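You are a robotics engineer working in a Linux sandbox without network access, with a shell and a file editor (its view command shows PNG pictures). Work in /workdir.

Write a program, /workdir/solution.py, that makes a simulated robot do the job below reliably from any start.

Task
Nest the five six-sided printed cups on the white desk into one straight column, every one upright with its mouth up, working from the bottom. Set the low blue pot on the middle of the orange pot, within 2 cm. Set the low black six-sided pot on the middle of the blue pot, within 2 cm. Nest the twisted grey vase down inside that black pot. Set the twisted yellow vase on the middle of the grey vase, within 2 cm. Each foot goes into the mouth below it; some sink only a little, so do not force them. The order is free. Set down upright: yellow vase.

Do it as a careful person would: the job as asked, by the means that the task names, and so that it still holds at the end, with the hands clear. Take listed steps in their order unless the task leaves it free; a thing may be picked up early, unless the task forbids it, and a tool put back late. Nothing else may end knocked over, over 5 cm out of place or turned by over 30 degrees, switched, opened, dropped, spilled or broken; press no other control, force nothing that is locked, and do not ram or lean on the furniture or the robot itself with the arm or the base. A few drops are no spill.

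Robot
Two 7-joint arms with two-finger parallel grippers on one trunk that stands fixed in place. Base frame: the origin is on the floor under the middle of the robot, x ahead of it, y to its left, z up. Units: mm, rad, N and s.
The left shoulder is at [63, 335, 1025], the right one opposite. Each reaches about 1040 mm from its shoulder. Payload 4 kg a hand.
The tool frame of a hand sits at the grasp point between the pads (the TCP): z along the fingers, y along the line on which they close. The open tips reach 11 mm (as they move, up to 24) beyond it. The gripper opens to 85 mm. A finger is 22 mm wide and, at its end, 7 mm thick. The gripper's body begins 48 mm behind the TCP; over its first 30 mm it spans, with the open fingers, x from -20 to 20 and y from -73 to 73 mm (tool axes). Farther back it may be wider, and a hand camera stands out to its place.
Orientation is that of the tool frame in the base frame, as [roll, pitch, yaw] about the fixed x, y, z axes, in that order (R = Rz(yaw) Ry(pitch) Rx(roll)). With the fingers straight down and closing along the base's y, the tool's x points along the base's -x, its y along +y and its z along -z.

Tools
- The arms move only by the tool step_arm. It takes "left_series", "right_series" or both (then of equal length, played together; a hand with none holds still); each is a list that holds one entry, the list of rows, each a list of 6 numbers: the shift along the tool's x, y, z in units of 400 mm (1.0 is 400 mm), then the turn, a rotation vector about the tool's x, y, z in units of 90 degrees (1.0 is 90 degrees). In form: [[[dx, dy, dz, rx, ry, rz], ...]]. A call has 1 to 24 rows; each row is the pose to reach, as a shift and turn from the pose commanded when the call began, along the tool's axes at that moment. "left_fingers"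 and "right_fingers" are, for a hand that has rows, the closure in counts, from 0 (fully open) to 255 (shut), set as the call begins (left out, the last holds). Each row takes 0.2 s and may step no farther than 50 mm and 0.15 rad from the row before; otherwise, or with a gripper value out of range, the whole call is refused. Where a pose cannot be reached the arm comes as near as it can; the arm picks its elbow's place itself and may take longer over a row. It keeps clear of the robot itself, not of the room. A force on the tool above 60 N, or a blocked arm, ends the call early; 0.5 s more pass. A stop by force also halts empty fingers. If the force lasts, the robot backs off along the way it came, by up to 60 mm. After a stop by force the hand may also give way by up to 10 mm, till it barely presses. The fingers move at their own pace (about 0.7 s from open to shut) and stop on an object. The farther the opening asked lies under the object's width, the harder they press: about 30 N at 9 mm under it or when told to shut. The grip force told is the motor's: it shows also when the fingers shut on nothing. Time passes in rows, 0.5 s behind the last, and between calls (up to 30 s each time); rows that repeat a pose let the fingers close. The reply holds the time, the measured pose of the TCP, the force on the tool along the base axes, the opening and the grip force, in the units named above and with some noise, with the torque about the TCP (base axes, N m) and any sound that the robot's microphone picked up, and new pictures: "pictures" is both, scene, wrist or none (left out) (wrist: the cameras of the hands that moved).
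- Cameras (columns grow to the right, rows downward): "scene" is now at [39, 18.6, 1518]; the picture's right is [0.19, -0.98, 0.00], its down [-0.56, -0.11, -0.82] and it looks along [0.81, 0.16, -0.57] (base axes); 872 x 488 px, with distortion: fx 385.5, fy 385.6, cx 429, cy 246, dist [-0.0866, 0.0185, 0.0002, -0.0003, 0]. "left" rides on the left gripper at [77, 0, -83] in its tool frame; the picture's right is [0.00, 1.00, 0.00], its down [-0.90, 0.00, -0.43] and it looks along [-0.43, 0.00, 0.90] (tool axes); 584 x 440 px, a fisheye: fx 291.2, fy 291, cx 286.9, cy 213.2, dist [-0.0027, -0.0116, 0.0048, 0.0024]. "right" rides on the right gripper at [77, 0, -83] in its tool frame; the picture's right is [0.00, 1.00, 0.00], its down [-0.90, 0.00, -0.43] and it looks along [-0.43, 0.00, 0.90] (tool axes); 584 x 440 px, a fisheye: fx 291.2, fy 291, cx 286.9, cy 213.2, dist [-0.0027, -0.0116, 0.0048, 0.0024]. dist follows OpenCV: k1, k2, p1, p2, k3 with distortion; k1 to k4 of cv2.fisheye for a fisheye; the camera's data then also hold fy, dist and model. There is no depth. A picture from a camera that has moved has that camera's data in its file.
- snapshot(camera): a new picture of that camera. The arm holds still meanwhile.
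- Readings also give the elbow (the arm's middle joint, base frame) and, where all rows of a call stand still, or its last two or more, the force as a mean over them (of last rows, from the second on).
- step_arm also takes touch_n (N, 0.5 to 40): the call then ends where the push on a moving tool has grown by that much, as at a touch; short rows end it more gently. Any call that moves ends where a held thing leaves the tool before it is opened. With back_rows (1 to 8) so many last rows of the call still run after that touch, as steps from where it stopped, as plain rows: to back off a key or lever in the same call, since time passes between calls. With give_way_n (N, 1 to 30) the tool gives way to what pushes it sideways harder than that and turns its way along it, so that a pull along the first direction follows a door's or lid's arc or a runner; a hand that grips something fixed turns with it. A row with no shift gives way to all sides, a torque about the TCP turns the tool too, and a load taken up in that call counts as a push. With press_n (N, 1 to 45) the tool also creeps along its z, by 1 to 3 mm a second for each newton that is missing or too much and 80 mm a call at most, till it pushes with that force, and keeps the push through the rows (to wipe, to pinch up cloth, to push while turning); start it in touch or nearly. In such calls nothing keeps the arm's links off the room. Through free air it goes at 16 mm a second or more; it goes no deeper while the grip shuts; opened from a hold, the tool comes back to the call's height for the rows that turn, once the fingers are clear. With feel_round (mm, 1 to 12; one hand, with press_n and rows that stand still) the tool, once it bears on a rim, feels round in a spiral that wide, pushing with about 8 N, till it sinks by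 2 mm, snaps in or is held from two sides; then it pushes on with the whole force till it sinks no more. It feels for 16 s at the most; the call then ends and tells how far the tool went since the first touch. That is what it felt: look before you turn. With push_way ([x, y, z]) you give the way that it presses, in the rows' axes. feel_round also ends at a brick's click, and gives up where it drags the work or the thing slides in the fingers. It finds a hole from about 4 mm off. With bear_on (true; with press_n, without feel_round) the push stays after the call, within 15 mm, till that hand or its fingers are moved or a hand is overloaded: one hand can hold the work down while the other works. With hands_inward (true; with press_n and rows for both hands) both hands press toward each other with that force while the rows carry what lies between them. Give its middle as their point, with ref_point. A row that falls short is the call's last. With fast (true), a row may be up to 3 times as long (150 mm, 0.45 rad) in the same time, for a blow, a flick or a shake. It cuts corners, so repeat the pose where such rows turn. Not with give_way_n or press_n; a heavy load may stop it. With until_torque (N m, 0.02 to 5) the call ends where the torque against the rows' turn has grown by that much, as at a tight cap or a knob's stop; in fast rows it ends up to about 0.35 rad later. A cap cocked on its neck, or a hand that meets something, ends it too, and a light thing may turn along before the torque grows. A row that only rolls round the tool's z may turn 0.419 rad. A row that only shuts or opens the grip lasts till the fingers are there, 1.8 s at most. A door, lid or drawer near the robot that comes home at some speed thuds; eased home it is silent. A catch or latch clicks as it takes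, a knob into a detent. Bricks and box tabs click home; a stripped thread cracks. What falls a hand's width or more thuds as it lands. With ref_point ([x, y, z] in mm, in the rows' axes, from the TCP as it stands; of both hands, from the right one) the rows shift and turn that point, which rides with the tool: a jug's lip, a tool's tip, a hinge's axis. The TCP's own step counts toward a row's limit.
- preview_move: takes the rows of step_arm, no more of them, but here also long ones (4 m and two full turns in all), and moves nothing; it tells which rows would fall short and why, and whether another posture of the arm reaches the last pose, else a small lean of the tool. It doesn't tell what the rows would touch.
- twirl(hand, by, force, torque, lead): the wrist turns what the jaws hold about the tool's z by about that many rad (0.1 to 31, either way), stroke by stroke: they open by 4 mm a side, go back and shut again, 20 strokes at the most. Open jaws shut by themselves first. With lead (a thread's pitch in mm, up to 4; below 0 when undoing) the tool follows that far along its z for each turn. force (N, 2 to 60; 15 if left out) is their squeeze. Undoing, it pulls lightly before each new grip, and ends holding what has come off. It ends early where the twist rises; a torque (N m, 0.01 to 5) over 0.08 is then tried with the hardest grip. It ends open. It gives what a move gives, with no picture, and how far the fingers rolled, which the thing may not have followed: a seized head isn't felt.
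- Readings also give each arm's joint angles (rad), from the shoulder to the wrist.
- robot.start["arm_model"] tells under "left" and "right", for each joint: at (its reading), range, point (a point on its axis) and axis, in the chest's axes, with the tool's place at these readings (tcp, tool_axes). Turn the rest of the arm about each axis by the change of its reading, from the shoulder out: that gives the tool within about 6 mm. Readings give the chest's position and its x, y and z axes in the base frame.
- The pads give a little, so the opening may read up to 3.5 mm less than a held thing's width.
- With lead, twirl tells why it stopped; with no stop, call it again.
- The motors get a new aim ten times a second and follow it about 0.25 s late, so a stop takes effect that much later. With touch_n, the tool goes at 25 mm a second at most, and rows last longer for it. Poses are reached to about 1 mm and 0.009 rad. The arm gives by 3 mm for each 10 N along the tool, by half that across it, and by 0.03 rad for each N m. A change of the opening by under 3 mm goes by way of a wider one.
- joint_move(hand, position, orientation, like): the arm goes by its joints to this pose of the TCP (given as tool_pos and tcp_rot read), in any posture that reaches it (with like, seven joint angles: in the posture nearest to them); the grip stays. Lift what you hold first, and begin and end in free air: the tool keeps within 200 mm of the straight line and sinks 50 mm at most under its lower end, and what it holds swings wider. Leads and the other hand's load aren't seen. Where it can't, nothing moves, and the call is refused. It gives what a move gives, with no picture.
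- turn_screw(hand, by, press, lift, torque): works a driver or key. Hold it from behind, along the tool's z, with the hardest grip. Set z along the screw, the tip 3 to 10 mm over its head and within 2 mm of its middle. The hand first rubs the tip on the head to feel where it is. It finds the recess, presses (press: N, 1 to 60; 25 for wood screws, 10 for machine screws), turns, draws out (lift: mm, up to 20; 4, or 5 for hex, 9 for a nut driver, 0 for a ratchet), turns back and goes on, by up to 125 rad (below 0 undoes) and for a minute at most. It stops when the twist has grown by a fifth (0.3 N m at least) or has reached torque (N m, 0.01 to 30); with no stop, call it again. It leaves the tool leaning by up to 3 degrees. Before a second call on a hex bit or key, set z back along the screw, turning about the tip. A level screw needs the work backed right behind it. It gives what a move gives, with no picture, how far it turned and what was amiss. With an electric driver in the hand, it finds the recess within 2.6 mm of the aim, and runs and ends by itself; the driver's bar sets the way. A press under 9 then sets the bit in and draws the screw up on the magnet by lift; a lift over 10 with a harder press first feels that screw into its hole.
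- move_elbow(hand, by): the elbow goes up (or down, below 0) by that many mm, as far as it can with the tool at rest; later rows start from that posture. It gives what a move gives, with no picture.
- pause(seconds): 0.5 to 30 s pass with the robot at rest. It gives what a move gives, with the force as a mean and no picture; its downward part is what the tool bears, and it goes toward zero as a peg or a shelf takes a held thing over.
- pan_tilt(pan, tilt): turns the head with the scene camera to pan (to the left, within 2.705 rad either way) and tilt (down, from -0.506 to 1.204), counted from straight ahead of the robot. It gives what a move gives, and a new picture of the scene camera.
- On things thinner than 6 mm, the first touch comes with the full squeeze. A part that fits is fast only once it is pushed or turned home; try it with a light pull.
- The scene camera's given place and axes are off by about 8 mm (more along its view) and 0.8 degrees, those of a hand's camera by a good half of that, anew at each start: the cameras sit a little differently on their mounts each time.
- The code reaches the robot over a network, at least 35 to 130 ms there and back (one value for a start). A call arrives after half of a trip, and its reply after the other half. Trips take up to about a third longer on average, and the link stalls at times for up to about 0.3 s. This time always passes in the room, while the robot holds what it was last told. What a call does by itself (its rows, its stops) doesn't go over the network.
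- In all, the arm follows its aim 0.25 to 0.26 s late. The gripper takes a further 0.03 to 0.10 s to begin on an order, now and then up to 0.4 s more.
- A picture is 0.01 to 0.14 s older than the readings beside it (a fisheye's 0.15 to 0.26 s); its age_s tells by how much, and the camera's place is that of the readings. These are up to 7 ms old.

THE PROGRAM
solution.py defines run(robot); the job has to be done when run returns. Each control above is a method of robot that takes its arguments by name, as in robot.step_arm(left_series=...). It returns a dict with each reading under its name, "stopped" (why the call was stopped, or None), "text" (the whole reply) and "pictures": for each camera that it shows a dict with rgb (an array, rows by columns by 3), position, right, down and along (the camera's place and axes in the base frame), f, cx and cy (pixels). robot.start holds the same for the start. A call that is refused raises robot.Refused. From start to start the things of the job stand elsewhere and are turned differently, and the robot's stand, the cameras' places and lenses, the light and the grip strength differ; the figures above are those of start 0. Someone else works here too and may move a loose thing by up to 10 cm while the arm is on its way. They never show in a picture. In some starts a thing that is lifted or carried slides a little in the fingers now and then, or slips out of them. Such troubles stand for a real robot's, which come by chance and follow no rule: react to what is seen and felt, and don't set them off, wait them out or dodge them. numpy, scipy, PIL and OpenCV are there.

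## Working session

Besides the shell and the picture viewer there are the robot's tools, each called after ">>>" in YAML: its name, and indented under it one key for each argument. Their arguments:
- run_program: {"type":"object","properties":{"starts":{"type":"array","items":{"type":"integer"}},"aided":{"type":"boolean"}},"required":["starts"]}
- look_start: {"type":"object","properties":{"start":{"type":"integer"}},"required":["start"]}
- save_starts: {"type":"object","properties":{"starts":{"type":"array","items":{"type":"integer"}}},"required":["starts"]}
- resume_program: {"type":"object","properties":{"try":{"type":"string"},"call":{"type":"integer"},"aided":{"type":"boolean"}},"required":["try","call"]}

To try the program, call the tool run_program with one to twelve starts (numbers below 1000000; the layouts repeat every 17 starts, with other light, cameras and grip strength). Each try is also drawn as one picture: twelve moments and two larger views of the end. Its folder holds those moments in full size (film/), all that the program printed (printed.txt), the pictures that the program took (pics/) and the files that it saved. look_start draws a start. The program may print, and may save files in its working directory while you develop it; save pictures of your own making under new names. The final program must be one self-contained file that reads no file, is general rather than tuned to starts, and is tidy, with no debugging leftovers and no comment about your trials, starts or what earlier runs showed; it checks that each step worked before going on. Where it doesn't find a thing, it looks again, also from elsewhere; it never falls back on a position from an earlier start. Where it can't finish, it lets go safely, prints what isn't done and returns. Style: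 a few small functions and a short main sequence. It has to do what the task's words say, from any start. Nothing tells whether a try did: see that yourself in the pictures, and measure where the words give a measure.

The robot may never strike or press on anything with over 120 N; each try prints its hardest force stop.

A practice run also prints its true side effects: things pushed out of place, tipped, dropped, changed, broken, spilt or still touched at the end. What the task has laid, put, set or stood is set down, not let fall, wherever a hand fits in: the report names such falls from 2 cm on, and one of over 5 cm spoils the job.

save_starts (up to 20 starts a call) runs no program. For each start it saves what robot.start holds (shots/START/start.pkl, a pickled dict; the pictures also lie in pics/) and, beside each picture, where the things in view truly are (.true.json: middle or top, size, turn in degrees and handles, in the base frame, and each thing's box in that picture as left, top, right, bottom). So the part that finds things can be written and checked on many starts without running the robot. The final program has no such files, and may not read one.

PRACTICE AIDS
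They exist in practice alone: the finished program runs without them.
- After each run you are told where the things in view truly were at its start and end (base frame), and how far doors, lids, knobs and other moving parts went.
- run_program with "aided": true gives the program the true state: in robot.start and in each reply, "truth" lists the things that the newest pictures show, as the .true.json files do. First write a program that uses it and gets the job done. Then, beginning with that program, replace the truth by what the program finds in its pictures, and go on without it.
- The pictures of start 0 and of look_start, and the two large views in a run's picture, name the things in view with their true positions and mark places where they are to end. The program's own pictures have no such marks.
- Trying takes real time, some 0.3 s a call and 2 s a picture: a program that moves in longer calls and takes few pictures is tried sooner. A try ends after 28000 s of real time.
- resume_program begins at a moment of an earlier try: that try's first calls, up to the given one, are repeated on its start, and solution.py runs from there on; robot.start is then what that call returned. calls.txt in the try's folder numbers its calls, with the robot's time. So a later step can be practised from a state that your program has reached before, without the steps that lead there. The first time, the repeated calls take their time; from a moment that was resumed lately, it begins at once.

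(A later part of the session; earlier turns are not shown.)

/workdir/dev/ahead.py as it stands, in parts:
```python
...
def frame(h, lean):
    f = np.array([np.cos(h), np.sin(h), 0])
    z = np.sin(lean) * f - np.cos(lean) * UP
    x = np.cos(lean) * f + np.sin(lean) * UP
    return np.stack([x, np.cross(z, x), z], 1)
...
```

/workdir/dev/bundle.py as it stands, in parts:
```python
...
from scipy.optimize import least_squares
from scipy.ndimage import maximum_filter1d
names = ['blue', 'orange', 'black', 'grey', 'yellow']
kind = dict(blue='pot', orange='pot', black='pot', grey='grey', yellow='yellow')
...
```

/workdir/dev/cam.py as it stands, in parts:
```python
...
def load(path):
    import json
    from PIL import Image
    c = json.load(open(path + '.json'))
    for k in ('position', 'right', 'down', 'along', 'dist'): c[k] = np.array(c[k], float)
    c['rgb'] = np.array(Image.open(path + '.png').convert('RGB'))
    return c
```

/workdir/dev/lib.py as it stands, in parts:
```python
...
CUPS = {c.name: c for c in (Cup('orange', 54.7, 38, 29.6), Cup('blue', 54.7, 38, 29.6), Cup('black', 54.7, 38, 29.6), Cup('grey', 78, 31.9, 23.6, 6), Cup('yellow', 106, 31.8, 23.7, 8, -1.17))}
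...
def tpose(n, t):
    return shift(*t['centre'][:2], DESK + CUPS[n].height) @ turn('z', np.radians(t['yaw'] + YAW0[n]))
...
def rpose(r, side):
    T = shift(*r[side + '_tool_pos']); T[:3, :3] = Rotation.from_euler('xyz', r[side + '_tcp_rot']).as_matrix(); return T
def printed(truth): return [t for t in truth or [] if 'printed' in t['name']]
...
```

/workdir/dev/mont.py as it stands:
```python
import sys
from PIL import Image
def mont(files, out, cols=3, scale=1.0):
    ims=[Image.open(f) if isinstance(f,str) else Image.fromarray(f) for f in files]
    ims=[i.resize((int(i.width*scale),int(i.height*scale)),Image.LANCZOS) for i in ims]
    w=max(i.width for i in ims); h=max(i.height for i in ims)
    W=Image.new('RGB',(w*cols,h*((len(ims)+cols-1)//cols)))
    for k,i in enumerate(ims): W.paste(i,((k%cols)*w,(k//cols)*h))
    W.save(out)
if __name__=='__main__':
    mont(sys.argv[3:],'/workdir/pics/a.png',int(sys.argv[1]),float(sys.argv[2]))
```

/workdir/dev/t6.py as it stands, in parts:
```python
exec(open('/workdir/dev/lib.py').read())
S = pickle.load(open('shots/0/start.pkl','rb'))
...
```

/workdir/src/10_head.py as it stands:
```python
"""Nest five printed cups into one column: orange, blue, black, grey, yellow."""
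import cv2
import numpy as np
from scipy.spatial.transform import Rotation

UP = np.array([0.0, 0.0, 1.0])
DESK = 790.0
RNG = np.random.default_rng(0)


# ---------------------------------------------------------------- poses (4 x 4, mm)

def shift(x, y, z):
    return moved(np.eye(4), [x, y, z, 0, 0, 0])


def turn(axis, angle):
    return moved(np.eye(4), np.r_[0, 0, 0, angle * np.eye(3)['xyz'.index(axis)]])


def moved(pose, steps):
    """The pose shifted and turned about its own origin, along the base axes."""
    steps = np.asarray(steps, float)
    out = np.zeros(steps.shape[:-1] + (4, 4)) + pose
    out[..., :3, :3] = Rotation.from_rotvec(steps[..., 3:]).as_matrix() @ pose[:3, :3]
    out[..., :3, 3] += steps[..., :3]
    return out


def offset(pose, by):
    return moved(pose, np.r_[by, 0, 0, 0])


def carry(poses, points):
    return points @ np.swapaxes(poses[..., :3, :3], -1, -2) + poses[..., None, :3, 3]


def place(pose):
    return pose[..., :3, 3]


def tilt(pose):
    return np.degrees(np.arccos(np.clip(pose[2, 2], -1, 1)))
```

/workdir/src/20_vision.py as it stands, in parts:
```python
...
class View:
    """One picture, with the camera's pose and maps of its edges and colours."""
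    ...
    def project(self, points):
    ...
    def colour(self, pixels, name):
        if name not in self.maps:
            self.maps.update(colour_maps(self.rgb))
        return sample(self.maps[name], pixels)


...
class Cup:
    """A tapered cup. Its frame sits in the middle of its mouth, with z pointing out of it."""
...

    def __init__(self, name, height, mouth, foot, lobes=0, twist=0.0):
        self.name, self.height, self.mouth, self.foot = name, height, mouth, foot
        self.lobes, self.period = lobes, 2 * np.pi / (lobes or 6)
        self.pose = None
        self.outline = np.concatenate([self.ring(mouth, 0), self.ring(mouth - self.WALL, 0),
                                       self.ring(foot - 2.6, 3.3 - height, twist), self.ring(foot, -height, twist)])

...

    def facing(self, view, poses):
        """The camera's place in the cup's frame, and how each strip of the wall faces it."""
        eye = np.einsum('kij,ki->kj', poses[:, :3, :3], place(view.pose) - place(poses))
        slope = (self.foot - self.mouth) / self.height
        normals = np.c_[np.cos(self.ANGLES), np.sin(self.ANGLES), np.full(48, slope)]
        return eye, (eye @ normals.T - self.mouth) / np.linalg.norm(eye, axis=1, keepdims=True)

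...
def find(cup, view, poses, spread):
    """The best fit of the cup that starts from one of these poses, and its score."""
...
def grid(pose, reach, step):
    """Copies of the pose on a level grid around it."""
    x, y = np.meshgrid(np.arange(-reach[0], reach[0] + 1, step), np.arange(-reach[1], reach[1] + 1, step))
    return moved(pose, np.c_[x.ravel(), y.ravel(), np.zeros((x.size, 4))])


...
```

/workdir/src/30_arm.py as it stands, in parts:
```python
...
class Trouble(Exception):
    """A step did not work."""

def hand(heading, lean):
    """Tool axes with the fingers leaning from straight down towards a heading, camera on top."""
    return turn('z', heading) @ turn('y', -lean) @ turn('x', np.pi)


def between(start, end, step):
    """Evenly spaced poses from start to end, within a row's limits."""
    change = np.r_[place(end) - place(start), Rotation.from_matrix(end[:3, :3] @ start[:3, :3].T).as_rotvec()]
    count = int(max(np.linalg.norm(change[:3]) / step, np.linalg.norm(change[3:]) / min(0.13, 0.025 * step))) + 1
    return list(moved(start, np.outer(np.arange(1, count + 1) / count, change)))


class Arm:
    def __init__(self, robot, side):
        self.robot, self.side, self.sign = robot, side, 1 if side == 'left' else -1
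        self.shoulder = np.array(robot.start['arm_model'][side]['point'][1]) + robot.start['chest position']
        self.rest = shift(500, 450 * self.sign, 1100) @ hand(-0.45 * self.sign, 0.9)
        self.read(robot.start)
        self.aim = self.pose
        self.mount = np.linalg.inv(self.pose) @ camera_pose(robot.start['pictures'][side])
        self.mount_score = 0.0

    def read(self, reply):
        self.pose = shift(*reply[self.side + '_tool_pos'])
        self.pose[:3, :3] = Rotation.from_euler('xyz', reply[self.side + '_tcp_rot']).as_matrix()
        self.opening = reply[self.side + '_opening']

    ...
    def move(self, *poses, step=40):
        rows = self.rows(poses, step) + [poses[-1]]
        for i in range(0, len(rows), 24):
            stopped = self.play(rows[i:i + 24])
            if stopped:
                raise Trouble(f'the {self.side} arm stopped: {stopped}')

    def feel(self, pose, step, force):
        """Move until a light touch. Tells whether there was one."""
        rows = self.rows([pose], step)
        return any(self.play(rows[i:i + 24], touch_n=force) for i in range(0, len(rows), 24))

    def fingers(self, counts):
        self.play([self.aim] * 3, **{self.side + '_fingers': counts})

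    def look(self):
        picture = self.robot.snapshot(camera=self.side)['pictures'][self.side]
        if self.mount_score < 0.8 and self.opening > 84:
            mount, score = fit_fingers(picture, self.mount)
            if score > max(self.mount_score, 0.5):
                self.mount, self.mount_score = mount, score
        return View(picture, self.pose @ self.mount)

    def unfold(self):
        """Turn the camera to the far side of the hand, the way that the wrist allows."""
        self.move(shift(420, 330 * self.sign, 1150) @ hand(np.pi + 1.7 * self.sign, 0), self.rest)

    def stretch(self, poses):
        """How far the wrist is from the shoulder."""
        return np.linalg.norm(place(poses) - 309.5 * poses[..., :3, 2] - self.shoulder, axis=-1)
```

```bash
cd /workdir && python3 - <<'EOF'
import re
p='src/20_vision.py'; s=open(p).read()
s=s.replace('''    def __init__(self, name, height, mouth, foot, lobes=0, twist=0.0):
        self.name, self.height, self.mouth, self.foot = name, height, mouth, foot
''','''    def __init__(self, name, height, mouth, foot, sink, lobes=0, twist=0.0):
        self.name, self.height, self.mouth, self.foot, self.sink = name, height, mouth, foot, sink
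''')
s=s.replace('''    def facing(self, view, poses):''','''    def gap(self, points, slack=0):
        """Distance of these points from the cup, taken as so much wider."""
        x, y, z = np.moveaxis(carry(np.linalg.inv(self.pose), points), -1, 0)
        return np.hypot(np.maximum(np.hypot(x, y) - self.mouth - slack, 0),
                        np.maximum(np.maximum(z, -z - self.height), 0))

    def facing(self, view, poses):''')
open(p,'w').write(s)
p='dev/lib.py'; s=open(p).read()
s=re.sub(r"CUPS = .*\n", "CUPS = {c.name: c for c in make_cups()}\n", s)
open(p,'w').write(s)
p='src/30_arm.py'; s=open(p).read()
s=s[:s.index('    def stretch(self, poses):')]+'''    def effort(self, tools):
        """How awkward these tool poses are for the arm; infinite where they are out of its reach."""
        out = place(tools) - self.shoulder
        stretch = np.linalg.norm(out - 309.5 * tools[..., :3, 2], axis=-1)
        swing = np.abs(np.angle(np.exp(1j * heading(tools)) / (out[..., 0] + 1j * out[..., 1])))
        lean, roll = np.arctan2(tools[..., 2, 0], -tools[..., 2, 2]), np.abs(tools[..., 2, 1])
        cost = swing ** 2 + 2 * (lean - 0.6) ** 2 + 20 * roll ** 2 + np.exp((stretch - 685) / 15) + np.exp((340 - stretch) / 30)
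        return np.where((stretch < 722) & (swing < 1.9) & (-0.6 < lean) & (lean < 1.35) & (roll < 0.4), cost, np.inf)
'''
s=s.replace('''def between(start, end, step):''','''def heading(tools):
    return np.arctan2(tools[..., 0, 1], -tools[..., 1, 1])


def between(start, end, step):''')
s=s.replace('def hand(heading, lean):','def hand(towards, lean):').replace("turn('z', heading) @ turn('y', -lean)","turn('z', towards) @ turn('y', -lean)")
s=s.replace('''        self.mount_score = 0.0
''','''        self.mount_score = 0.0
        self.cup = self.hold = None
''')
open(p,'w').write(s)
EOF
cat > src/40_plan.py <<'EOF'


# ---------------------------------------------------------------- planning

# The open hand and the forearm as balls (x, y, z, radius) in the tool frame.
HAND = np.array([(0, 48, 4, 14), (0, -48, 4, 14), (0, 55, -22, 16), (0, -55, -22, 16), (0, 52, -58, 24),
                 (0, -52, -58, 24), (0, 0, -75, 30), (0, 0, -115, 45), (0, 0, -170, 50), (0, 0, -235, 60),
                 (0, 0, -310, 70), (77, 0, -95, 35)], float)
WAYS = np.array([hand(a, lean) for a in np.radians(np.arange(0, 360, 10)) for lean in np.radians(np.arange(-165, 170, 10))])


def room(tools, cups, balls=HAND, slack=0):
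    """The least distance of the hand from the desk and from these cups."""
    points = carry(tools, balls[:, :3])
    gaps = [points[..., 2] - DESK] + [cup.gap(points, slack) for cup in cups]
    return (np.min(gaps, 0) - balls[:, 3]).min(-1)


def burden(arm, tools, cups):
    """The cost of these tool poses, for the arm's posture and for the room around the hand."""
    gap = room(tools, cups)
    return arm.effort(tools) + np.where(gap > 2, np.exp((15 - gap) / 6), np.inf)


def choose_grasp(arms, cup, goals, costs, others, beside_goal):
    """The arm and the pose of its tool on the cup that best serve to take it to one of the goals."""
    depth = np.interp(tilt(cup.pose), [30, 90, 180], [2, 15, 0.6 * cup.height])
    grips = turn('z', np.arctan2(cup.pose[2, 1], cup.pose[2, 0])) @ shift(0, 0, -depth) @ WAYS
    choices = []
    for arm in arms:
        start = burden(arm, cup.pose @ grips, others)
        for i in np.flatnonzero(np.isfinite(start)):
            choices.append((start[i] + (costs + burden(arm, goals @ grips[i], beside_goal)).min(), arm, grips[i]))
    cost, arm, grip = min(choices, key=lambda choice: choice[0], default=(np.inf, None, None))
    return (arm, grip) if np.isfinite(cost) else (None, None)


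def choose_goal(arm, goals, costs, cups):
    """The goal for the held cup that suits the arm best."""
    costs = costs + burden(arm, goals @ np.linalg.inv(arm.hold), cups)
    if np.isinf(costs.min()):
        raise Trouble(f'the {arm.side} arm cannot set the {arm.cup.name} cup down there')
    return goals[costs.argmin()]


def seats(cup, base):
    """The cup's poses in the base's mouth, with their corners in line."""
    middle = shift(*place(base.pose) + UP * (cup.height - np.mean(cup.sink)))
    yaw = np.arctan2(base.pose[1, 0], base.pose[0, 0])
    return np.array([middle @ turn('z', yaw + k * np.pi / 3) for k in range(6)])


def seated(cup, base):
    x, y, z = place(cup.pose) - place(base.pose)
    return tilt(cup.pose) < 6 and np.hypot(x, y) < 10 and cup.sink[0] - 4 < cup.height - z < cup.sink[1] + 6
EOF
cat > src/50_job.py <<'EOF'


# ---------------------------------------------------------------- the job

def make_cups():
    """Bottom to top: height, radius of mouth and foot, and how deep the foot sinks into the cup below."""
    return [Cup('orange', 54.7, 38, 29.6, (0, 0)), Cup('blue', 54.7, 38, 29.6, (4, 12)),
            Cup('black', 54.7, 38, 29.6, (4, 12)), Cup('grey', 78, 31.9, 23.6, (48, 53), 6),
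            Cup('yellow', 106, 31.8, 23.7, (16, 24), 8, -1.17)]


STANDING = np.array([4, 4, 0, 0, 0, 0.35])
LOOSE = np.array([3, 3, 3, 0.08, 0.08, 0.12])
SURE = 0.33


class Job:
    def __init__(self, robot):
        self.robot = robot
        self.arms = [Arm(robot, 'left'), Arm(robot, 'right')]
        self.cups = make_cups()
        self.column = []
        self.views = []

    def others(self, *cups):
        return [cup for cup in self.cups if cup.pose is not None and cup not in cups]

    def survey(self):
        """With the hands clear, see how much of the column stands and where the other cups are."""
        for arm in self.arms:
            self.park(arm)
        scene = self.robot.pan_tilt(pan=0, tilt=0.75)['pictures']['scene']
        self.views = [View(scene)] + [arm.look() for arm in self.arms]
        while self.column and self.support(self.column[-1], self.column[-1].pose) < SURE:
            self.column.pop()
        for cup in self.cups[len(self.column):]:
            self.search(cup)
        if not self.column and self.cups[0].pose is not None and tilt(self.cups[0].pose) < 6:
            self.column = self.cups[:1]

    def support(self, cup, pose):
        """How well the survey's views agree that the cup is there."""
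        scores = [find(cup, view, grid(pose, (20, 20), 4), STANDING)[1] for view in self.views]
        return np.mean(sorted(scores)[1:])

    def search(self, cup):
        desk = grid(shift(760, -50, DESK + cup.height), (260, 650), 6)
        found = [find(cup, view, desk, STANDING)[0] for view in self.views]
        found = [(self.support(cup, pose), pose) for pose in found if pose is not None]
        score, pose = max(found, key=lambda f: f[0], default=(0, None))
        cup.pose = pose if score > SURE else None

    def desk_share(self, poses):
        """How much of the ground under these poses looks like free desk."""
        ring = 45 * np.c_[np.cos(Cup.ANGLES), np.sin(Cup.ANGLES), np.zeros(48)][::4]
        points = place(poses)[:, None] * [1, 1, 0] + UP * DESK + np.r_[ring, 0.4 * ring]
        return np.max([view.colour(view.project(points), 'desk') for view in self.views], 0).mean(1)

    def travel(self, arm, goal):
        """Go there in a straight line, rising over whatever stands in the way."""
        balls = HAND if arm.cup is None else np.r_[HAND, np.c_[carry(arm.hold, arm.cup.outline), np.zeros(192)][::4]]
        line = np.array([arm.aim] + between(arm.aim, goal, 25 if arm.cup else 35))
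        for _ in range(40):
            gap = np.minimum(room(line, self.others(arm.cup), balls, 20), room(line, self.column, balls, 90))
            line[gap < 14, 2, 3] += 10
        line[:, 2, 3] = maximum_filter1d(line[:, 2, 3], 3)
        arm.move(*line, goal)

    def park(self, arm):
        if np.linalg.norm(place(arm.aim) - place(arm.rest)) > 10:
            self.travel(arm, arm.rest)

    def spot(self, cup, view, reach, spread):
        """Look for the cup around its last place. Tells how far off it was."""
        pose, score = find(cup, view, grid(cup.pose, (reach, reach), 4), spread)
        if score < SURE:
            raise Trouble(f'the {cup.name} cup is not where it was')
        cup.pose, way = pose, place(pose) - place(cup.pose)
        return np.linalg.norm(way)

    def see_held(self, arm):
        """Look how the cup sits in the fingers."""
        view = arm.look()
        arm.cup.pose = arm.pose @ arm.hold
        self.spot(arm.cup, view, 4, LOOSE)
        arm.hold = np.linalg.inv(arm.pose) @ arm.cup.pose
        return view

    def pick(self, arm, cup, grip):
        for height, reach in ((130, 24), (45, 8)):
            self.travel(arm, offset(cup.pose @ grip, UP * height))
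            self.spot(cup, arm.look(), reach, STANDING if height > 100 else LOOSE)
        grasp = cup.pose @ grip
        arm.move(offset(grasp, UP * 30))
        if arm.feel(grasp, 5, 4):
            raise Trouble(f'the hand touched something on its way down to the {cup.name} cup')
        arm.fingers(255)
        if not 2 * cup.foot < arm.opening < 2 * cup.mouth + 5:
            raise Trouble(f'the fingers did not close on the {cup.name} cup')
        arm.cup, arm.hold = cup, np.linalg.inv(arm.pose) @ cup.pose
        arm.move(offset(arm.aim, UP * 45), step=15)
        self.see_held(arm)

    def lookout(self, arm, base, seat):
        """A tool pose near the base from which the camera sees its mouth past the held cup."""
        cup = arm.cup
        above = offset(seat, UP * (np.mean(cup.sink) + 18)) @ np.linalg.inv(arm.hold)
        swing, away = (a.ravel() for a in np.meshgrid(np.linspace(-0.8, 0.8, 9), np.arange(90, 240, 10)))
        steps = np.c_[-away * np.cos(heading(above) + swing), -away * np.sin(heading(above) + swing), np.zeros((len(away), 4))]
        tools = moved(above, steps)
        held, aim = (p - place(tools @ arm.mount) for p in (place(tools @ arm.hold), place(base.pose)))
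        near, far = np.linalg.norm(held, axis=1), np.linalg.norm(aim, axis=1)
        clear = np.arccos((held * aim).sum(1) / near / far) - cup.mouth / near - base.mouth / far
        cost = away / 50 + swing ** 2 + 3 * (1 - self.desk_share(tools)) + 100 * (clear < 0.03)
        cost += 10 * (room(tools, self.others(cup)) < 20) + 10 * np.isinf(arm.effort(tools))
        return tools[cost.argmin()]

    def bring(self, arm, base):
        """Carry the held cup up to the column, and see just where its mouth is."""
        for _ in range(4):
            seat = choose_goal(arm, seats(arm.cup, base), 0, self.others(arm.cup, *self.column))
            self.travel(arm, self.lookout(arm, base, seat))
            if self.spot(base, self.see_held(arm), 120, STANDING) < 15:
                return
        raise Trouble(f'the {base.name} cup keeps moving')

    def insert(self, arm, base):
        """Dip the near edge of the foot into the mouth, draw it to the wall, stand the cup up and lower it."""
        cup = arm.cup
        seat = choose_goal(arm, seats(cup, base), 0, self.others(cup, *self.column))
        forward = turn('z', heading(seat @ np.linalg.inv(arm.hold)))

        def tool(ahead, up, lean):
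            edge = shift(*place(base.pose)) @ forward @ shift(ahead - cup.foot, 0, up) @ turn('y', -lean)
            return edge @ shift(cup.foot, 0, cup.height) @ forward.T @ offset(seat, -place(seat)) @ np.linalg.inv(arm.hold)

        arm.move(tool(7, 14, 0.21), step=25)
        self.see_held(arm)
        arm.move(tool(7, 8, 0.21))
        if arm.feel([tool(7, -3.5, 0.21), tool(-2, -3.5, 0.21), tool(-3, -3.5, 0)], 2, 3):
            raise Trouble(f'the {cup.name} cup caught on the rim')
        if not arm.feel([tool(0, -cup.sink[0], 0)], 3, 3):
            arm.feel([tool(0, -cup.sink[1] - 5, 0)], 1, 3)

    def release(self, arm):
        cup, arm.cup = arm.cup, None
        cup.pose = arm.pose @ arm.hold
        arm.fingers(0)
        arm.move(offset(arm.aim, UP * 45), step=15)
        self.spot(cup, arm.look(), 12, LOOSE)

    def advance(self):
        cup, base = self.cups[len(self.column)], self.column[-1]
        arm, grip = choose_grasp(self.arms, cup, seats(cup, base), 0, self.others(cup), self.others(cup, *self.column))
        self.pick(arm, cup, grip)
        self.bring(arm, base)
        self.insert(arm, base)
        self.release(arm)
        if not seated(cup, base):
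            raise Trouble(f'the {cup.name} cup does not sit straight in the {base.name} one')
        self.column.append(cup)


def run(robot):
    job = Job(robot)
    for arm in job.arms:
        arm.unfold()
    try:
        job.survey()
        while len(job.column) < 5:
            job.advance()
            job.survey()
    except Trouble as trouble:
        print(trouble)
EOF
python3 - <<'EOF'
p='/workdir/src/30_arm.py'; s=open(p).read()
s=s.replace('''    def feel(self, pose, step, force):
        """Move until a light touch. Tells whether there was one."""
        rows = self.rows([pose], step)
''','''    def feel(self, poses, step, force):
        """Move through these poses until a light touch. Tells whether there was one."""
        rows = self.rows(poses, step)
''')
open(p,'w').write(s)
p='/workdir/src/50_job.py'; s=open(p).read()
s=s.replace("arm.feel(grasp, 5, 4)","arm.feel([grasp], 5, 4)")
open(p,'w').write(s)
p='/workdir/src/10_head.py'; s=open(p).read()
s=s.replace("from scipy.spatial","from scipy.ndimage import maximum_filter1d\nfrom scipy.spatial")
open(p,'w').write(s)
EOF
cat > dev/t7.py <<'EOF'
exec(open('/workdir/dev/lib.py').read())
LAY = pickle.load(open('dev/layouts.pkl','rb'))
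class R: start = pickle.load(open('shots/0/start.pkl','rb'))
def desc(arm, T):
    out = place(T) - arm.shoulder
    return f"st{np.linalg.norm(out-309.5*T[:3,2]):.0f} sw{np.degrees(np.angle(np.exp(1j*heading(T))/(out[0]+1j*out[1]))):4.0f}"
for s, T in LAY.items():
    job = Job(R)
    for c in job.cups: c.pose = tpose(c.name, T[c.name])
    job.column = job.cups[:1]
    line = f'{s:2d}'; t0=time.time()
    for cup in job.cups[1:]:
        base = job.column[-1]
        arm, grip = choose_grasp(job.arms, cup, seats(cup, base), 0, job.others(cup), job.others(cup, *job.column))
        if arm is None: line += ' | NONE'; cup.pose = seats(cup, base)[0]; job.column.append(cup); continue
        G = cup.pose @ grip
        arm.cup, arm.hold = cup, np.linalg.inv(grip)
        seat = choose_goal(arm, seats(cup, base), 0, job.others(cup, *job.column))
        line += f" | {arm.side[0]} L{np.degrees(np.arctan2(G[2,0],-G[2,2])):.0f} {desc(arm,G)} r{room(G, job.others(cup)):.0f} > {desc(arm, seat@grip)}"
        cup.pose = seat; job.column.append(cup)
    print(line, f'{time.time()-t0:.1f}')
EOF
python3 dev/t7.py
```

```text
 0 | r L35 st517 sw  -1 r35 > st615 sw   7 | r L35 st447 sw  -5 r35 > st626 sw   7 | l L45 st475 sw  18 r59 > st639 sw  -4 | r L45 st624 sw  -5 r34 > st614 sw   7 0.2
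 1 | l L45 st642 sw -14 r25 > st663 sw -24 | r L35 st479 sw   1 r35 > st547 sw  -4 | l L45 st453 sw  -2 r59 > st653 sw  -4 | r L45 st647 sw -15 r27 > st539 sw  -4 0.1
 2 | l L35 st638 sw   8 r33 > st545 sw  -7 | r L35 st473 sw   1 r35 > st502 sw   4 | l L35 st440 sw  -4 r59 > st564 sw   3 | l L45 st616 sw  -2 r87 > st548 sw  -7 0.1
 3 | l L25 st418 sw  -3 r35 > st510 sw  -8 | r L35 st458 sw -11 r35 > st489 sw  17 | r L35 st612 sw  -6 r59 > st489 sw  -3 | l L25 st596 sw   5 r28 > st579 sw  12 0.2
 4 | l L35 st601 sw -33 r31 > st616 sw   5 | r L35 st472 sw  10 r35 > st542 sw -19 | l L35 st453 sw  -1 r59 > st635 sw   5 | r L35 st673 sw   8 r29 > st575 sw   1 0.2
 5 | l L35 st448 sw  -9 r35 > st509 sw   3 | r L35 st429 sw -10 r35 > st535 sw  14 | l L35 st457 sw -16 r59 > st537 sw  13 | r L45 st635 sw  11 r47 > st532 sw -16 0.2
 6 | r L55 st570 sw  23 r36 > st639 sw   2 | l L55 st638 sw  12 r36 > st651 sw  -4 | l L55 st501 sw -23 r60 > st656 sw   6 | l L55 st565 sw   3 r36 > st676 sw  -4 0.2
 7 | r L35 st520 sw  10 r35 > st655 sw  -7 | r L45 st406 sw -26 r36 > st615 sw   3 | l L45 st471 sw  -6 r58 > st637 sw   0 | r L45 st658 sw  10 r54 > st651 sw  -7 0.2
 8 | r L35 st612 sw -12 r35 > st456 sw   4 | r L35 st403 sw   4 r27 > st470 sw   4 | l L35 st552 sw -11 r59 > st653 sw  -1 | l L45 st599 sw   0 r87 > st631 sw  -1 0.1
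 9 | r L35 st548 sw   2 r35 > st649 sw  -3 | r L45 st500 sw   7 r36 > st611 sw  -3 | r L45 st621 sw -13 r59 > st619 sw   7 | l L65 st582 sw  -6 r27 > st648 sw   2 0.2
10 | r L35 st570 sw -10 r35 > st522 sw  11 | r L35 st525 sw -10 r35 > st530 sw   1 | l L45 st548 sw   9 r59 > st607 sw  -6 | l L55 st659 sw   2 r49 > st599 sw -16 0.1
11 | r L35 st539 sw -13 r35 > st588 sw  13 | r L35 st432 sw  -3 r35 > st594 sw   3 | l L45 st395 sw  -4 r29 > st619 sw -16 | r L45 st631 sw  -3 r87 > st582 sw   3 0.2
12 | r L35 st632 sw  -4 r35 > st470 sw  -2 | r L35 st468 sw   7 r35 > st484 sw  -2 | l L35 st505 sw   0 r59 > st636 sw   3 | l L45 st581 sw -10 r87 > st623 sw  13 0.1
13 | r L35 st584 sw  -4 r35 > st437 sw   6 | r L35 st429 sw   3 r35 > st452 sw   6 | l L35 st460 sw  15 r59 > st526 sw -10 | l L35 st597 sw   7 r87 > st564 sw -10 0.2
14 | l L45 st620 sw  -6 r36 > st479 sw  16 | r L35 st474 sw   1 r35 > st622 sw   2 | l L35 st520 sw  12 r49 > st537 sw  -4 | r L55 st646 sw  -9 r66 > st562 sw   2 0.1
15 | l L35 st624 sw  -6 r35 > st542 sw  -1 | l L35 st650 sw  14 r35 > st558 sw -11 | l L35 st449 sw  12 r58 > st567 sw -11 | l L35 st523 sw   7 r87 > st598 sw  -1 0.1
16 | r L35 st539 sw -12 r35 > st619 sw  17 | r L35 st522 sw  12 r35 > st621 sw  -3 | l L45 st501 sw  13 r59 > st629 sw -14 | l L45 st613 sw -23 r25 > st648 sw  -4 0.1
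```

```bash
cd /workdir && cat > dev/proxy.py <<'EOF'


import pickle, sys, time
EV = []
def note(*a):
    EV.append((len(PROXY.log), PROXY.t) + a)
class Proxy:
    def __init__(s, robot):
        s.robot, s.start, s.log, s.truth, s.t = robot, robot.start, [], robot.start.get('truth'), 0
    def __getattr__(s, name):
        def call(**kw):
            r = getattr(s.robot, name)(**kw)
            s.last = r
            if r.get('truth'): s.truth = r['truth']
            s.t = r.get('t', s.t)
            s.log.append(dict(call=name, kw=kw, reply=r, fn=[f for f in (sys._getframe(i).f_code.co_name for i in range(1, 4))]))
            return r
        return call

def _wrap(cls, name, after):
    f = getattr(cls, name)
    def g(self, *a, **k):
        r = f(self, *a, **k)
        after(self, r, *a, **k)
        return r
    setattr(cls, name, g)
_find = find
LAST = [None]
def find(cup, view, poses, spread):
    LAST[0] = _find(cup, view, poses, spread)
    return LAST[0]
_spot = Job.spot
def spot(self, cup, view, *a, **k):
    before = cup.pose
    try: return _spot(self, cup, view, *a, **k)
    finally: note('spot', sys._getframe(1).f_code.co_name, cup.name, before, LAST[0][0], LAST[0][1], view.pose, PROXY.truth)
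Job.spot = spot
_wrap(Job, 'survey', lambda j, r: note('survey', len(j.column), {c.name: c.pose for c in j.cups}, PROXY.truth))
_wrap(Job, 'insert', lambda j, r, arm, base: note('insert', arm.cup.name, arm.side, arm.pose @ arm.hold, base.pose, arm.cup.height, PROXY.last[arm.side + '_force'], PROXY.last['stopped']))
_tinit = Trouble.__init__
def _ti(self, *a):
    _tinit(self, *a); note('trouble', *a)
Trouble.__init__ = _ti

_run = run
def run(robot):
    global PROXY
    PROXY = Proxy(robot)
    try: _run(PROXY)
    finally: pickle.dump(dict(start=robot.start, log=PROXY.log, ev=EV), open('log.pkl', 'wb'))
EOF
cat > dev/build.sh <<'EOF'
#!/bin/bash
cd /workdir
cat src/[0-9]*.py "$@" > solution.py && python3 -c "import ast;ast.parse(open('solution.py').read())" && wc -l solution.py
EOF
chmod +x dev/build.sh; dev/build.sh dev/proxy.py
cat > dev/ev.py <<'EOF'
exec(open('/workdir/dev/lib.py').read())
def near(truth, cup, pose):
    mid = carry(pose, np.array([[0,0,-cup.height/2]]))[0]
    T = printed(truth)
    if not T: return ''
    t = min(T, key=lambda t: np.linalg.norm(mid - t['centre']))
    return f"err {np.round(mid - t['centre'],1)} tt{t['tilt']}"
def show(d, only=None):
    L = pickle.load(open(d + '/log.pkl', 'rb'))
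    print('==', d, len(L['log']), 'calls')
    for e in L['ev']:
        i, t, k = e[:3]
        if only and k not in only: continue
        if k == 'spot':
            fn, n, before, pose, sc, vp, truth = e[3:]
            print(i, t, fn, n, 'none' if pose is None else f"s{sc:.2f} d{np.round(place(pose)-place(before),1)} tilt{tilt(pose):.1f} {near(truth, CUPS[n], pose)}")
        elif k == 'survey':
            print(i, t, 'survey col', e[3], ' '.join(f"{n[:3]}{'None' if p is None else place(p).round().astype(int).tolist()}" + ('' if p is None or tilt(p) < 6 else f't{tilt(p):.0f}') for n, p in e[4].items()))
        elif k == 'insert':
            n, side, p, b, H, F, st = e[3:]
            print(i, t, 'INSERT', n, side, f'sunk {b[2,3]-p[2,3]+H:.1f} off {np.round(place(p)-place(b),1)[:2]} F{F}', 'touch' if st else 'no touch')
        else: print(i, t, *e[2:])
if __name__ == '__main__':
    only = sys.argv[2].split(',') if len(sys.argv) > 2 else None
    for d in sorted(glob.glob('/workdir/runs/' + sys.argv[1] + '*')): show(d, only)
EOF
```

```text
624 solution.py
```

>>> run_program:
  starts: [0,9]
  aided: true

```text
start 0: the program ran to its end; ended at 214 s after 102 calls; force stops 0; side effects: none; picture: runs/008_start0/film.png
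truly, at the start (base frame, mm): printed pot middle [650.0, 21.0, 817.0], turned 30.0 degrees; printed pot middle [794.0, -74.0, 817.0], turned -33.0 degrees; printed pot middle [674.0, -270.0, 817.0], turned 1.0 degrees; printed vase middle [735.0, 294.0, 829.0], turned 18.0 degrees; printed vase middle [783.0, 83.0, 843.0], turned 21.0 degrees
truly, at the end (base frame, mm): printed pot middle [794.0, -73.0, 869.0], turned 27.0 degrees; printed pot middle [793.0, -74.0, 817.0], turned -32.0 degrees; printed pot middle [796.0, -72.0, 920.0], turned 27.0 degrees; printed vase middle [795.0, -73.0, 938.0], turned -30.0 degrees; printed vase middle [795.0, -73.0, 1016.0], turned 8.0 degrees

start 9: the program ran to its end; ended at 61 s after 22 calls; force stops 0; side effects: g printed pot is still touched; picture: runs/008_start9/film.png
truly, at the start (base frame, mm): printed pot middle [695.0, 5.0, 817.0], turned 120.0 degrees; printed pot middle [847.0, -125.0, 817.0], turned -18.0 degrees; printed pot middle [742.0, -549.0, 817.0], turned -160.0 degrees; printed vase middle [751.0, 123.0, 829.0], turned -16.0 degrees; printed vase middle [853.0, -4.0, 843.0], turned -144.0 degrees
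truly, at the end (base frame, mm): printed pot middle [843.0, -125.0, 872.0], turned 102.0 degrees; printed pot middle [844.0, -126.0, 818.0], turned -19.0 degrees; printed pot middle [742.0, -549.0, 817.0], turned -160.0 degrees; printed vase middle [751.0, 123.0, 829.0], turned -16.0 degrees; printed vase middle [853.0, -4.0, 843.0], turned -144.0 degrees; safety goggles middle [1070.0, -30.0, 827.0], turned -70.0 degrees; keyboard middle [930.0, -430.0, 803.0], turned -87.0 degrees; mug middle [1230.0, -70.0, 837.0], turned -50.0 degrees; notebook middle [1000.0, 270.0, 796.0], turned -78.0 degrees
the blue cup caught on the rim
```

```bash
cd /workdir && python3 dev/ev.py 008
```

```text
== /workdir/runs/008_start0 102 calls
7 13.9 survey col 1 ora[802, -82, 845] blu[651, 29, 845] bla[673, -256, 845] gre[735, 299, 868] yel[790, 81, 896]
9 40.5 pick blue s0.68 d[-1.5 -8.9 -0. ] tilt0.0 err [-0.9 -0.5  0.3] tt0
11 42.9 pick blue s0.78 d[-0.1 -0.4  0.3] tilt0.2 err [-0.9 -0.9  0.7] tt0
16 49.2 see_held blue s0.78 d[ 0.6 -0.3  0.1] tilt0.3 err [-0.6 -0.7  0.2] tt0
18 52.3 see_held blue s0.77 d[-0.  0.  0.] tilt0.2 err [-1.2 -0.8  0.5] tt0
18 52.3 bring orange s0.72 d[-8.4  7.7 -0. ] tilt0.0 err [-0.5 -0.1  0.3] tt0
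20 54.7 see_held blue s0.85 d[ 0.1 -0.1 -0. ] tilt12.2 err [-0.7 -0.6 -0. ] tt12
24 62.7 INSERT blue right sunk 2.4 off [0.6 0.2] F[1.6, -0.7, 1.0] touch
27 65.6 release blue s0.79 d[-0.4  0.1 -0.1] tilt0.3 err [-0.4 -0.8  0.6] tt0
31 71.3 survey col 2 ora[794, -74, 845] blu[794, -74, 897] bla[673, -256, 845] gre[733, 289, 868] yel[780, 90, 896]
33 89.0 pick black s0.71 d[  0.  -14.1   0. ] tilt0.0 err [-1.2 -0.3  0.4] tt0
35 91.4 pick black s0.86 d[0.5 0.2 0.2] tilt0.3 err [-0.6 -0.2  0.5] tt0
40 97.5 see_held black s0.80 d[-0.3  0.6  0.7] tilt0.3 err [-1.4 -0.2  0.6] tt0
42 101.0 see_held black s0.73 d[-0. -0.  0.] tilt0.3 err [-1.  -0.6  0.9] tt0
42 101.0 bring blue s0.69 d[0.3 0.6 0. ] tilt0.3 err [-0.1 -0.2  0.6] tt0
44 103.4 see_held black s0.83 d[ 0.1  0.  -0. ] tilt12.0 err [-1.3 -0.2  0. ] tt12
48 111.8 INSERT black right sunk 3.7 off [-0.2  0.2] F[2.0, -0.8, 1.1] touch
51 114.7 release black s0.76 d[-0.   0.1 -0.4] tilt0.6 err [-0.6  0.   0.2] tt1
55 120.4 survey col 3 ora[794, -74, 845] blu[794, -73, 897] bla[794, -73, 948] gre[734, 289, 868] yel[790, 81, 896]
57 132.7 pick grey s0.65 d[1.8 6.1 0. ] tilt0.0 err [0.4 1.  0. ] tt0
59 135.2 pick grey s0.77 d[-0.9 -1.9  0.1] tilt0.7 err [-0.2 -0.6  0.1] tt0
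64 141.5 see_held grey s0.61 d[ 0.1 -0.6  0.5] tilt0.7 err [-0.4 -0.   0.4] tt0
66 146.2 see_held grey s0.42 d[-0.5  0.4  1. ] tilt2.6 err [-0.4  0.3  0.3] tt3
66 146.2 bring black s0.53 d[2.  0.3 0. ] tilt0.6 err [1.5 0.4 0.2] tt1
68 148.9 see_held grey s0.62 d[0. 0. 0.] tilt11.9 err [-0.7  0.4 -0.6] tt11
72 160.0 INSERT grey left sunk 48.3 off [-0.5  0. ] F[0.6, -0.4, 1.7] touch
75 163.1 release grey s0.79 d[ 0.8 -0.1 -0.2] tilt0.3 err [0.1 0.5 0.1] tt1
79 169.7 survey col 4 ora[794, -74, 845] blu[794, -73, 897] bla[796, -73, 948] gre[796, -73, 977] yel[780, 90, 896]
81 180.4 pick yellow s0.74 d[ 2.9 -7.6  0. ] tilt0.0 err [-0.5 -0.7 -0. ] tt0
83 182.9 pick yellow s0.84 d[-0.6  0.   0.4] tilt0.1 err [-1.  -0.7  0.4] tt0
88 189.5 see_held yellow s0.71 d[0.5 0.2 0.2] tilt0.2 err [-0.6  0.   0.5] tt0
90 194.2 see_held yellow s0.73 d[0.  0.1 0. ] tilt0.2 err [-1.4 -0.4  0.6] tt0
90 194.2 bring grey s0.56 d[-0.8 -0.8 -0. ] tilt0.3 err [-0.7 -0.2  0.1] tt1
92 196.8 see_held yellow s0.79 d[ 0. -0.  0.] tilt11.9 err [-1.7 -0.7 -0.8] tt12
95 205.4 INSERT yellow right sunk 13.8 off [-1.   0.3] F[-0.1, 0.4, 0.4] touch
98 208.5 release yellow s0.77 d[ 0.3  0.  -0.6] tilt0.2 err [-0.5  0.  -0.4] tt0
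102 214.0 survey col 5 ora[794, -74, 845] blu[794, -73, 897] bla[796, -73, 948] gre[795, -73, 977] yel[795, -73, 1069]
== /workdir/runs/008_start9 22 calls
7 13.8 survey col 1 ora[844, -122, 845] blu[693, 11, 845] bla[761, -564, 845] gre[782, 114, 868] yel[851, 0, 896]
9 40.9 pick blue s0.66 d[-0.6 -5.8 -0. ] tilt0.0 err [-2.5  0.2  0.3] tt0
11 43.4 pick blue s0.77 d[ 1.3 -1.3  0.6] tilt0.8 err [-1.5 -0.9  1. ] tt0
16 49.9 see_held blue s0.67 d[ 0.9 -0.3  0.3] tilt0.8 err [-0.9 -0.4  1.4] tt0
18 53.0 see_held blue s0.73 d[ 0.   0.  -0.1] tilt0.2 err [-0.9 -0.5  1.3] tt1
18 53.0 bring orange s0.75 d[ 1. -3. -0.] tilt0.0 err [-1.5  0.4  0.3] tt0
20 55.6 see_held blue s0.82 d[ 0. -0.  0.] tilt12.3 err [-1.7  0.4  0.3] tt12
22 61.2 trouble the blue cup caught on the rim
```

View /workdir/runs/008_start0/film.png

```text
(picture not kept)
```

```bash
cd /workdir && cat > dev/calls.py <<'EOF'
exec(open('/workdir/dev/lib.py').read())
d = sorted(glob.glob('/workdir/runs/' + sys.argv[1] + '*'))[0]
L = pickle.load(open(d + '/log.pkl', 'rb'))
for i, e in enumerate(L['log']):
    if not int(sys.argv[2]) <= i+1 <= int(sys.argv[3]) or e['call'] != 'step_arm': continue
    r, kw = e['reply'], e['kw']
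    side = 'left' if 'left_series' in kw else 'right'
    T = rpose(r, side)
    print(i+1, r['t'], e['fn'][1:], side[0], 'rows', len(kw[side+'_series'][0]), kw.get('touch_n',''), place(T), 'lean %.1f' % np.degrees(np.arctan2(T[2,0], -T[2,2])), 'F', r[side+'_force'], 'open', r[side+'_opening'], (r['stopped'] or '')[:60])
EOF
python3 dev/calls.py 008_start9 19 22; python3 dev/calls.py 008_start0 19 26;  python3 dev/calls.py 008_start0 43 50; python3 dev/calls.py 008_start0 91 97; tail -5 runs/004_start0/printed.txt | cut -c1-300; grep -i "touch\|down\|seat" runs/004_start0/printed.txt | cut -c1-250 | head -20
```

```text
19 55.6 ['play', 'move'] r rows 6  [ 841.8 -122.4  917.2] lean 46.9 F [0.0, -0.9, -0.3] open 75.3 
21 57.1 ['play', 'move'] r rows 2  [ 842.4 -125.3  910.3] lean 46.5 F [-1.1, 0.4, -1.2] open 75.3 
22 61.2 ['play', '<genexpr>'] r rows 17 3 [ 841.2 -125.6  897.7] lean 36.8 F [0.0, 0.4, 1.8] open 75.3 stopped in row 17 (right hand): the force on the tool change
19 54.7 ['play', 'move'] r rows 5  [789.6 -76.8 916.1] lean 47.0 F [0.6, 0.3, 0.3] open 75.5 
21 56.1 ['play', 'move'] r rows 2  [789.2 -75.9 910.5] lean 46.8 F [0.3, 1.1, -0.9] open 75.5 
22 60.1 ['play', '<genexpr>'] r rows 17 3 [790.9 -74.9 895.7] lean 34.8 F [-0.4, 0.2, 2.2] open 75.5 
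23 61.1 ['play', '<genexpr>'] r rows 2 3 [793.3 -74.2 895.5] lean 34.7 F [-1.3, -0.6, 2.8] open 75.5 
24 62.7 ['play', '<genexpr>'] r rows 14 3 [794.3 -73.8 895.3] lean 35.2 F [1.6, -0.7, 1.0] open 75.5 stopped in row 5 (right hand): the force on the tool changed
25 64.0 ['play', 'fingers'] r rows 3  [793.8 -73.5 895.2] lean 34.8 F [-0.4, 0.5, -0.2] open 85.2 
26 65.6 ['play', 'move'] r rows 5  [793.6 -74.1 940.7] lean 34.8 F [0.0, 0.0, 0.8] open 85.2 
43 103.4 ['play', 'move'] r rows 5  [790.2 -75.7 967.6] lean 47.1 F [-0.1, -1.0, 0.0] open 75.8 
45 104.9 ['play', 'move'] r rows 2  [789.1 -75.  962.6] lean 47.0 F [0.2, -0.3, -0.2] open 75.8 
46 109.0 ['play', '<genexpr>'] r rows 17 3 [789.5 -74.4 947.7] lean 35.3 F [0.4, -0.2, 1.0] open 75.8 
47 110.0 ['play', '<genexpr>'] r rows 2 3 [792.5 -73.9 946.7] lean 34.8 F [-0.4, -0.7, 2.3] open 75.8 
48 111.8 ['play', '<genexpr>'] r rows 14 3 [793.  -73.4 945.9] lean 34.8 F [2.0, -0.8, 1.1] open 75.8 stopped in row 6 (right hand): the force on the tool changed
49 113.1 ['play', 'fingers'] r rows 3  [793.  -73.4 945.9] lean 34.8 F [-0.8, 0.3, 0.5] open 85.1 
50 114.7 ['play', 'move'] r rows 5  [793.  -73.6 991. ] lean 34.8 F [-0.2, 0.1, 1.1] open 85.1 
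91 196.8 ['play', 'move'] r rows 6  [ 779.4  -76.6 1097.4] lean 57.1 F [0.7, 0.4, -0.9] open 63.3 
93 198.2 ['play', 'move'] r rows 2  [ 779.9  -77.3 1092.3] lean 57.0 F [-0.5, 0.4, -0.9] open 63.3 
94 203.2 ['play', '<genexpr>'] r rows 22 3 [ 791.7  -74.7 1077.4] lean 45.6 F [-0.4, -0.7, -0.3] open 63.3 
95 205.4 ['play', '<genexpr>'] r rows 5 3 [ 793.5  -73.4 1067.7] lean 45.1 F [-0.1, 0.4, 0.4] open 63.3 stopped in row 5 (right hand): the force on the tool changed
96 206.9 ['play', 'fingers'] r rows 3  [ 793.5  -73.4 1067.7] lean 45.1 F [-0.6, 0.3, 0.1] open 85.2 
97 208.5 ['play', 'move'] r rows 5  [ 793.4  -73.6 1112.8] lean 45.1 F [-0.1, 0.5, -0.5] open 85.2 
yellow_after right t 117.7 at [ 793.6  -76.3 1108.5] err [ 0.1 -0.2 -0.7] stop None open 85.3 0.1 F [-0.1, -0.1, 0.1] q [ 0.15  0.8  -0.53  0.71  0.47  1.1  -0.16]
[793.0, -76.0, 862.0] y45.0 t1 [833.0, 890.0] | [793.0, -77.0, 817.0] y-30.0 t0 [790.0, 845.0] | [794.0, -76.0, 911.0] y37.0 t1 [883.0, 939.0] | [794.0, -76.0, 926.0] y-6.0 t1 [886.0, 966.0] | [794.0, -76.0, 997.0] y9.0 t0 [944.0, 1050.0]
away right t 118.9 at [ 718.5 -103.2 1060.7] err [ 0.3 -0.2  0.7] stop None open 85.3 0.1 F [-1.1, -0.1, 0.3] q [ 0.04  0.58 -0.52  1.27  0.46  0.76 -0.3 ]
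park left t 120.4 at [ 479.4  480.7 1099.8] err [-0.6  0.7 -0.2] stop None open 85.5 0.1 F [-0.9, 0.9, -0.3] q [ 0.11 -0.06  0.63  1.91 -0.36  0.78  0.73]
park right t 123.2 at [ 479.5 -479.  1102.3] err [-0.5  1.   2.3] stop None open 85.3 0.1 F [0.2, 0.4, 0.6] q [-1.07 -0.03 -0.5   1.87 -0.44  0.82  0.79]
blue_down right t 31.1 at [795.2 -73.3 899.8] err [ 0.4  0.6 70.8] stop stopped in row 4 (right hand): the force on the tool changed by as much as was asked; the commanded pose now lies on the row's line, as far along as the tool got open 75.6 29.9 F
black_down right t 53.8 at [791.2 -76.8 943.5] err [ 0.1 -0.2 62.2] stop stopped in row 6 (right hand): the force on the tool changed by as much as was asked; the commanded pose now lies on the row's line, as far along as the tool got open 75.6 29.1 
grey_down left t 83.4 at [793.6 -76.  961.7] err [ 1.2 -0.3 12. ] stop stopped in row 19 (left hand): the force on the tool changed by as much as was asked; the commanded pose now lies on the row's line, as far along as the tool got open 62.8 29.6 F 
yellow_down right t 114.2 at [ 793.5  -76.2 1048.2] err [-0.4  0.5 50.2] stop stopped in row 10 (right hand): the force on the tool changed by as much as was asked; the commanded pose now lies on the row's line, as far along as the tool got open 62.3
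```

```bash
cd /workdir && ls runs/008_start0/film | tail -5; python3 -c "
from PIL import Image
ims=[]
for f,b in (('runs/008_start0/film.png',(680,600,1080,730)),('runs/004_start0/film.png',(640,600,1280,1000))):
    im=Image.open(f).crop(b); ims.append(im.resize((im.width*3,im.height*3),Image.LANCZOS) if im.width<500 else im.resize((im.width*2,im.height*2),Image.LANCZOS))
W=Image.new('RGB',(1280,1200)); W.paste(ims[0],(0,0)); W.paste(ims[1],(0,400)); W.save('pics/a.png')"; python3 -c "
import json,glob
J=json.load(open(sorted(glob.glob('/workdir/shots/0/pics/*scene*.true.json'))[0])); print(str(J)[:1500])"
```

```text
07_140s.png
08_158s.png
09_170s.png
10_205s.png
11_214s.png
{'time_s': 0.0, 'things': [{'name': 'printed pot', 'centre': [650.0, 21.0, 817.0], 'size': [76.0, 76.0, 55.0], 'yaw': 30.0, 'tilt': 0, 'foot_top_z': [790.0, 845.0], 'box': [459, 326, 491, 362]}, {'name': 'printed pot', 'centre': [794.0, -74.0, 817.0], 'size': [76.0, 76.0, 55.0], 'yaw': -33.0, 'tilt': 0, 'foot_top_z': [790.0, 845.0], 'box': [502, 291, 531, 324]}, {'name': 'printed pot', 'centre': [674.0, -270.0, 817.0], 'size': [76.0, 76.0, 55.0], 'yaw': 1.0, 'tilt': 0, 'foot_top_z': [790.0, 845.0], 'box': [583, 334, 614, 372]}, {'name': 'printed vase', 'centre': [735.0, 294.0, 829.0], 'size': [64.0, 64.0, 78.0], 'yaw': 18.0, 'tilt': 0, 'foot_top_z': [790.0, 868.0], 'box': [366, 300, 385, 320]}, {'name': 'printed vase', 'centre': [783.0, 83.0, 843.0], 'size': [64.0, 64.0, 106.0], 'yaw': 21.0, 'tilt': 0, 'foot_top_z': [790.0, 896.0], 'box': [444, 273, 469, 318]}]}
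```

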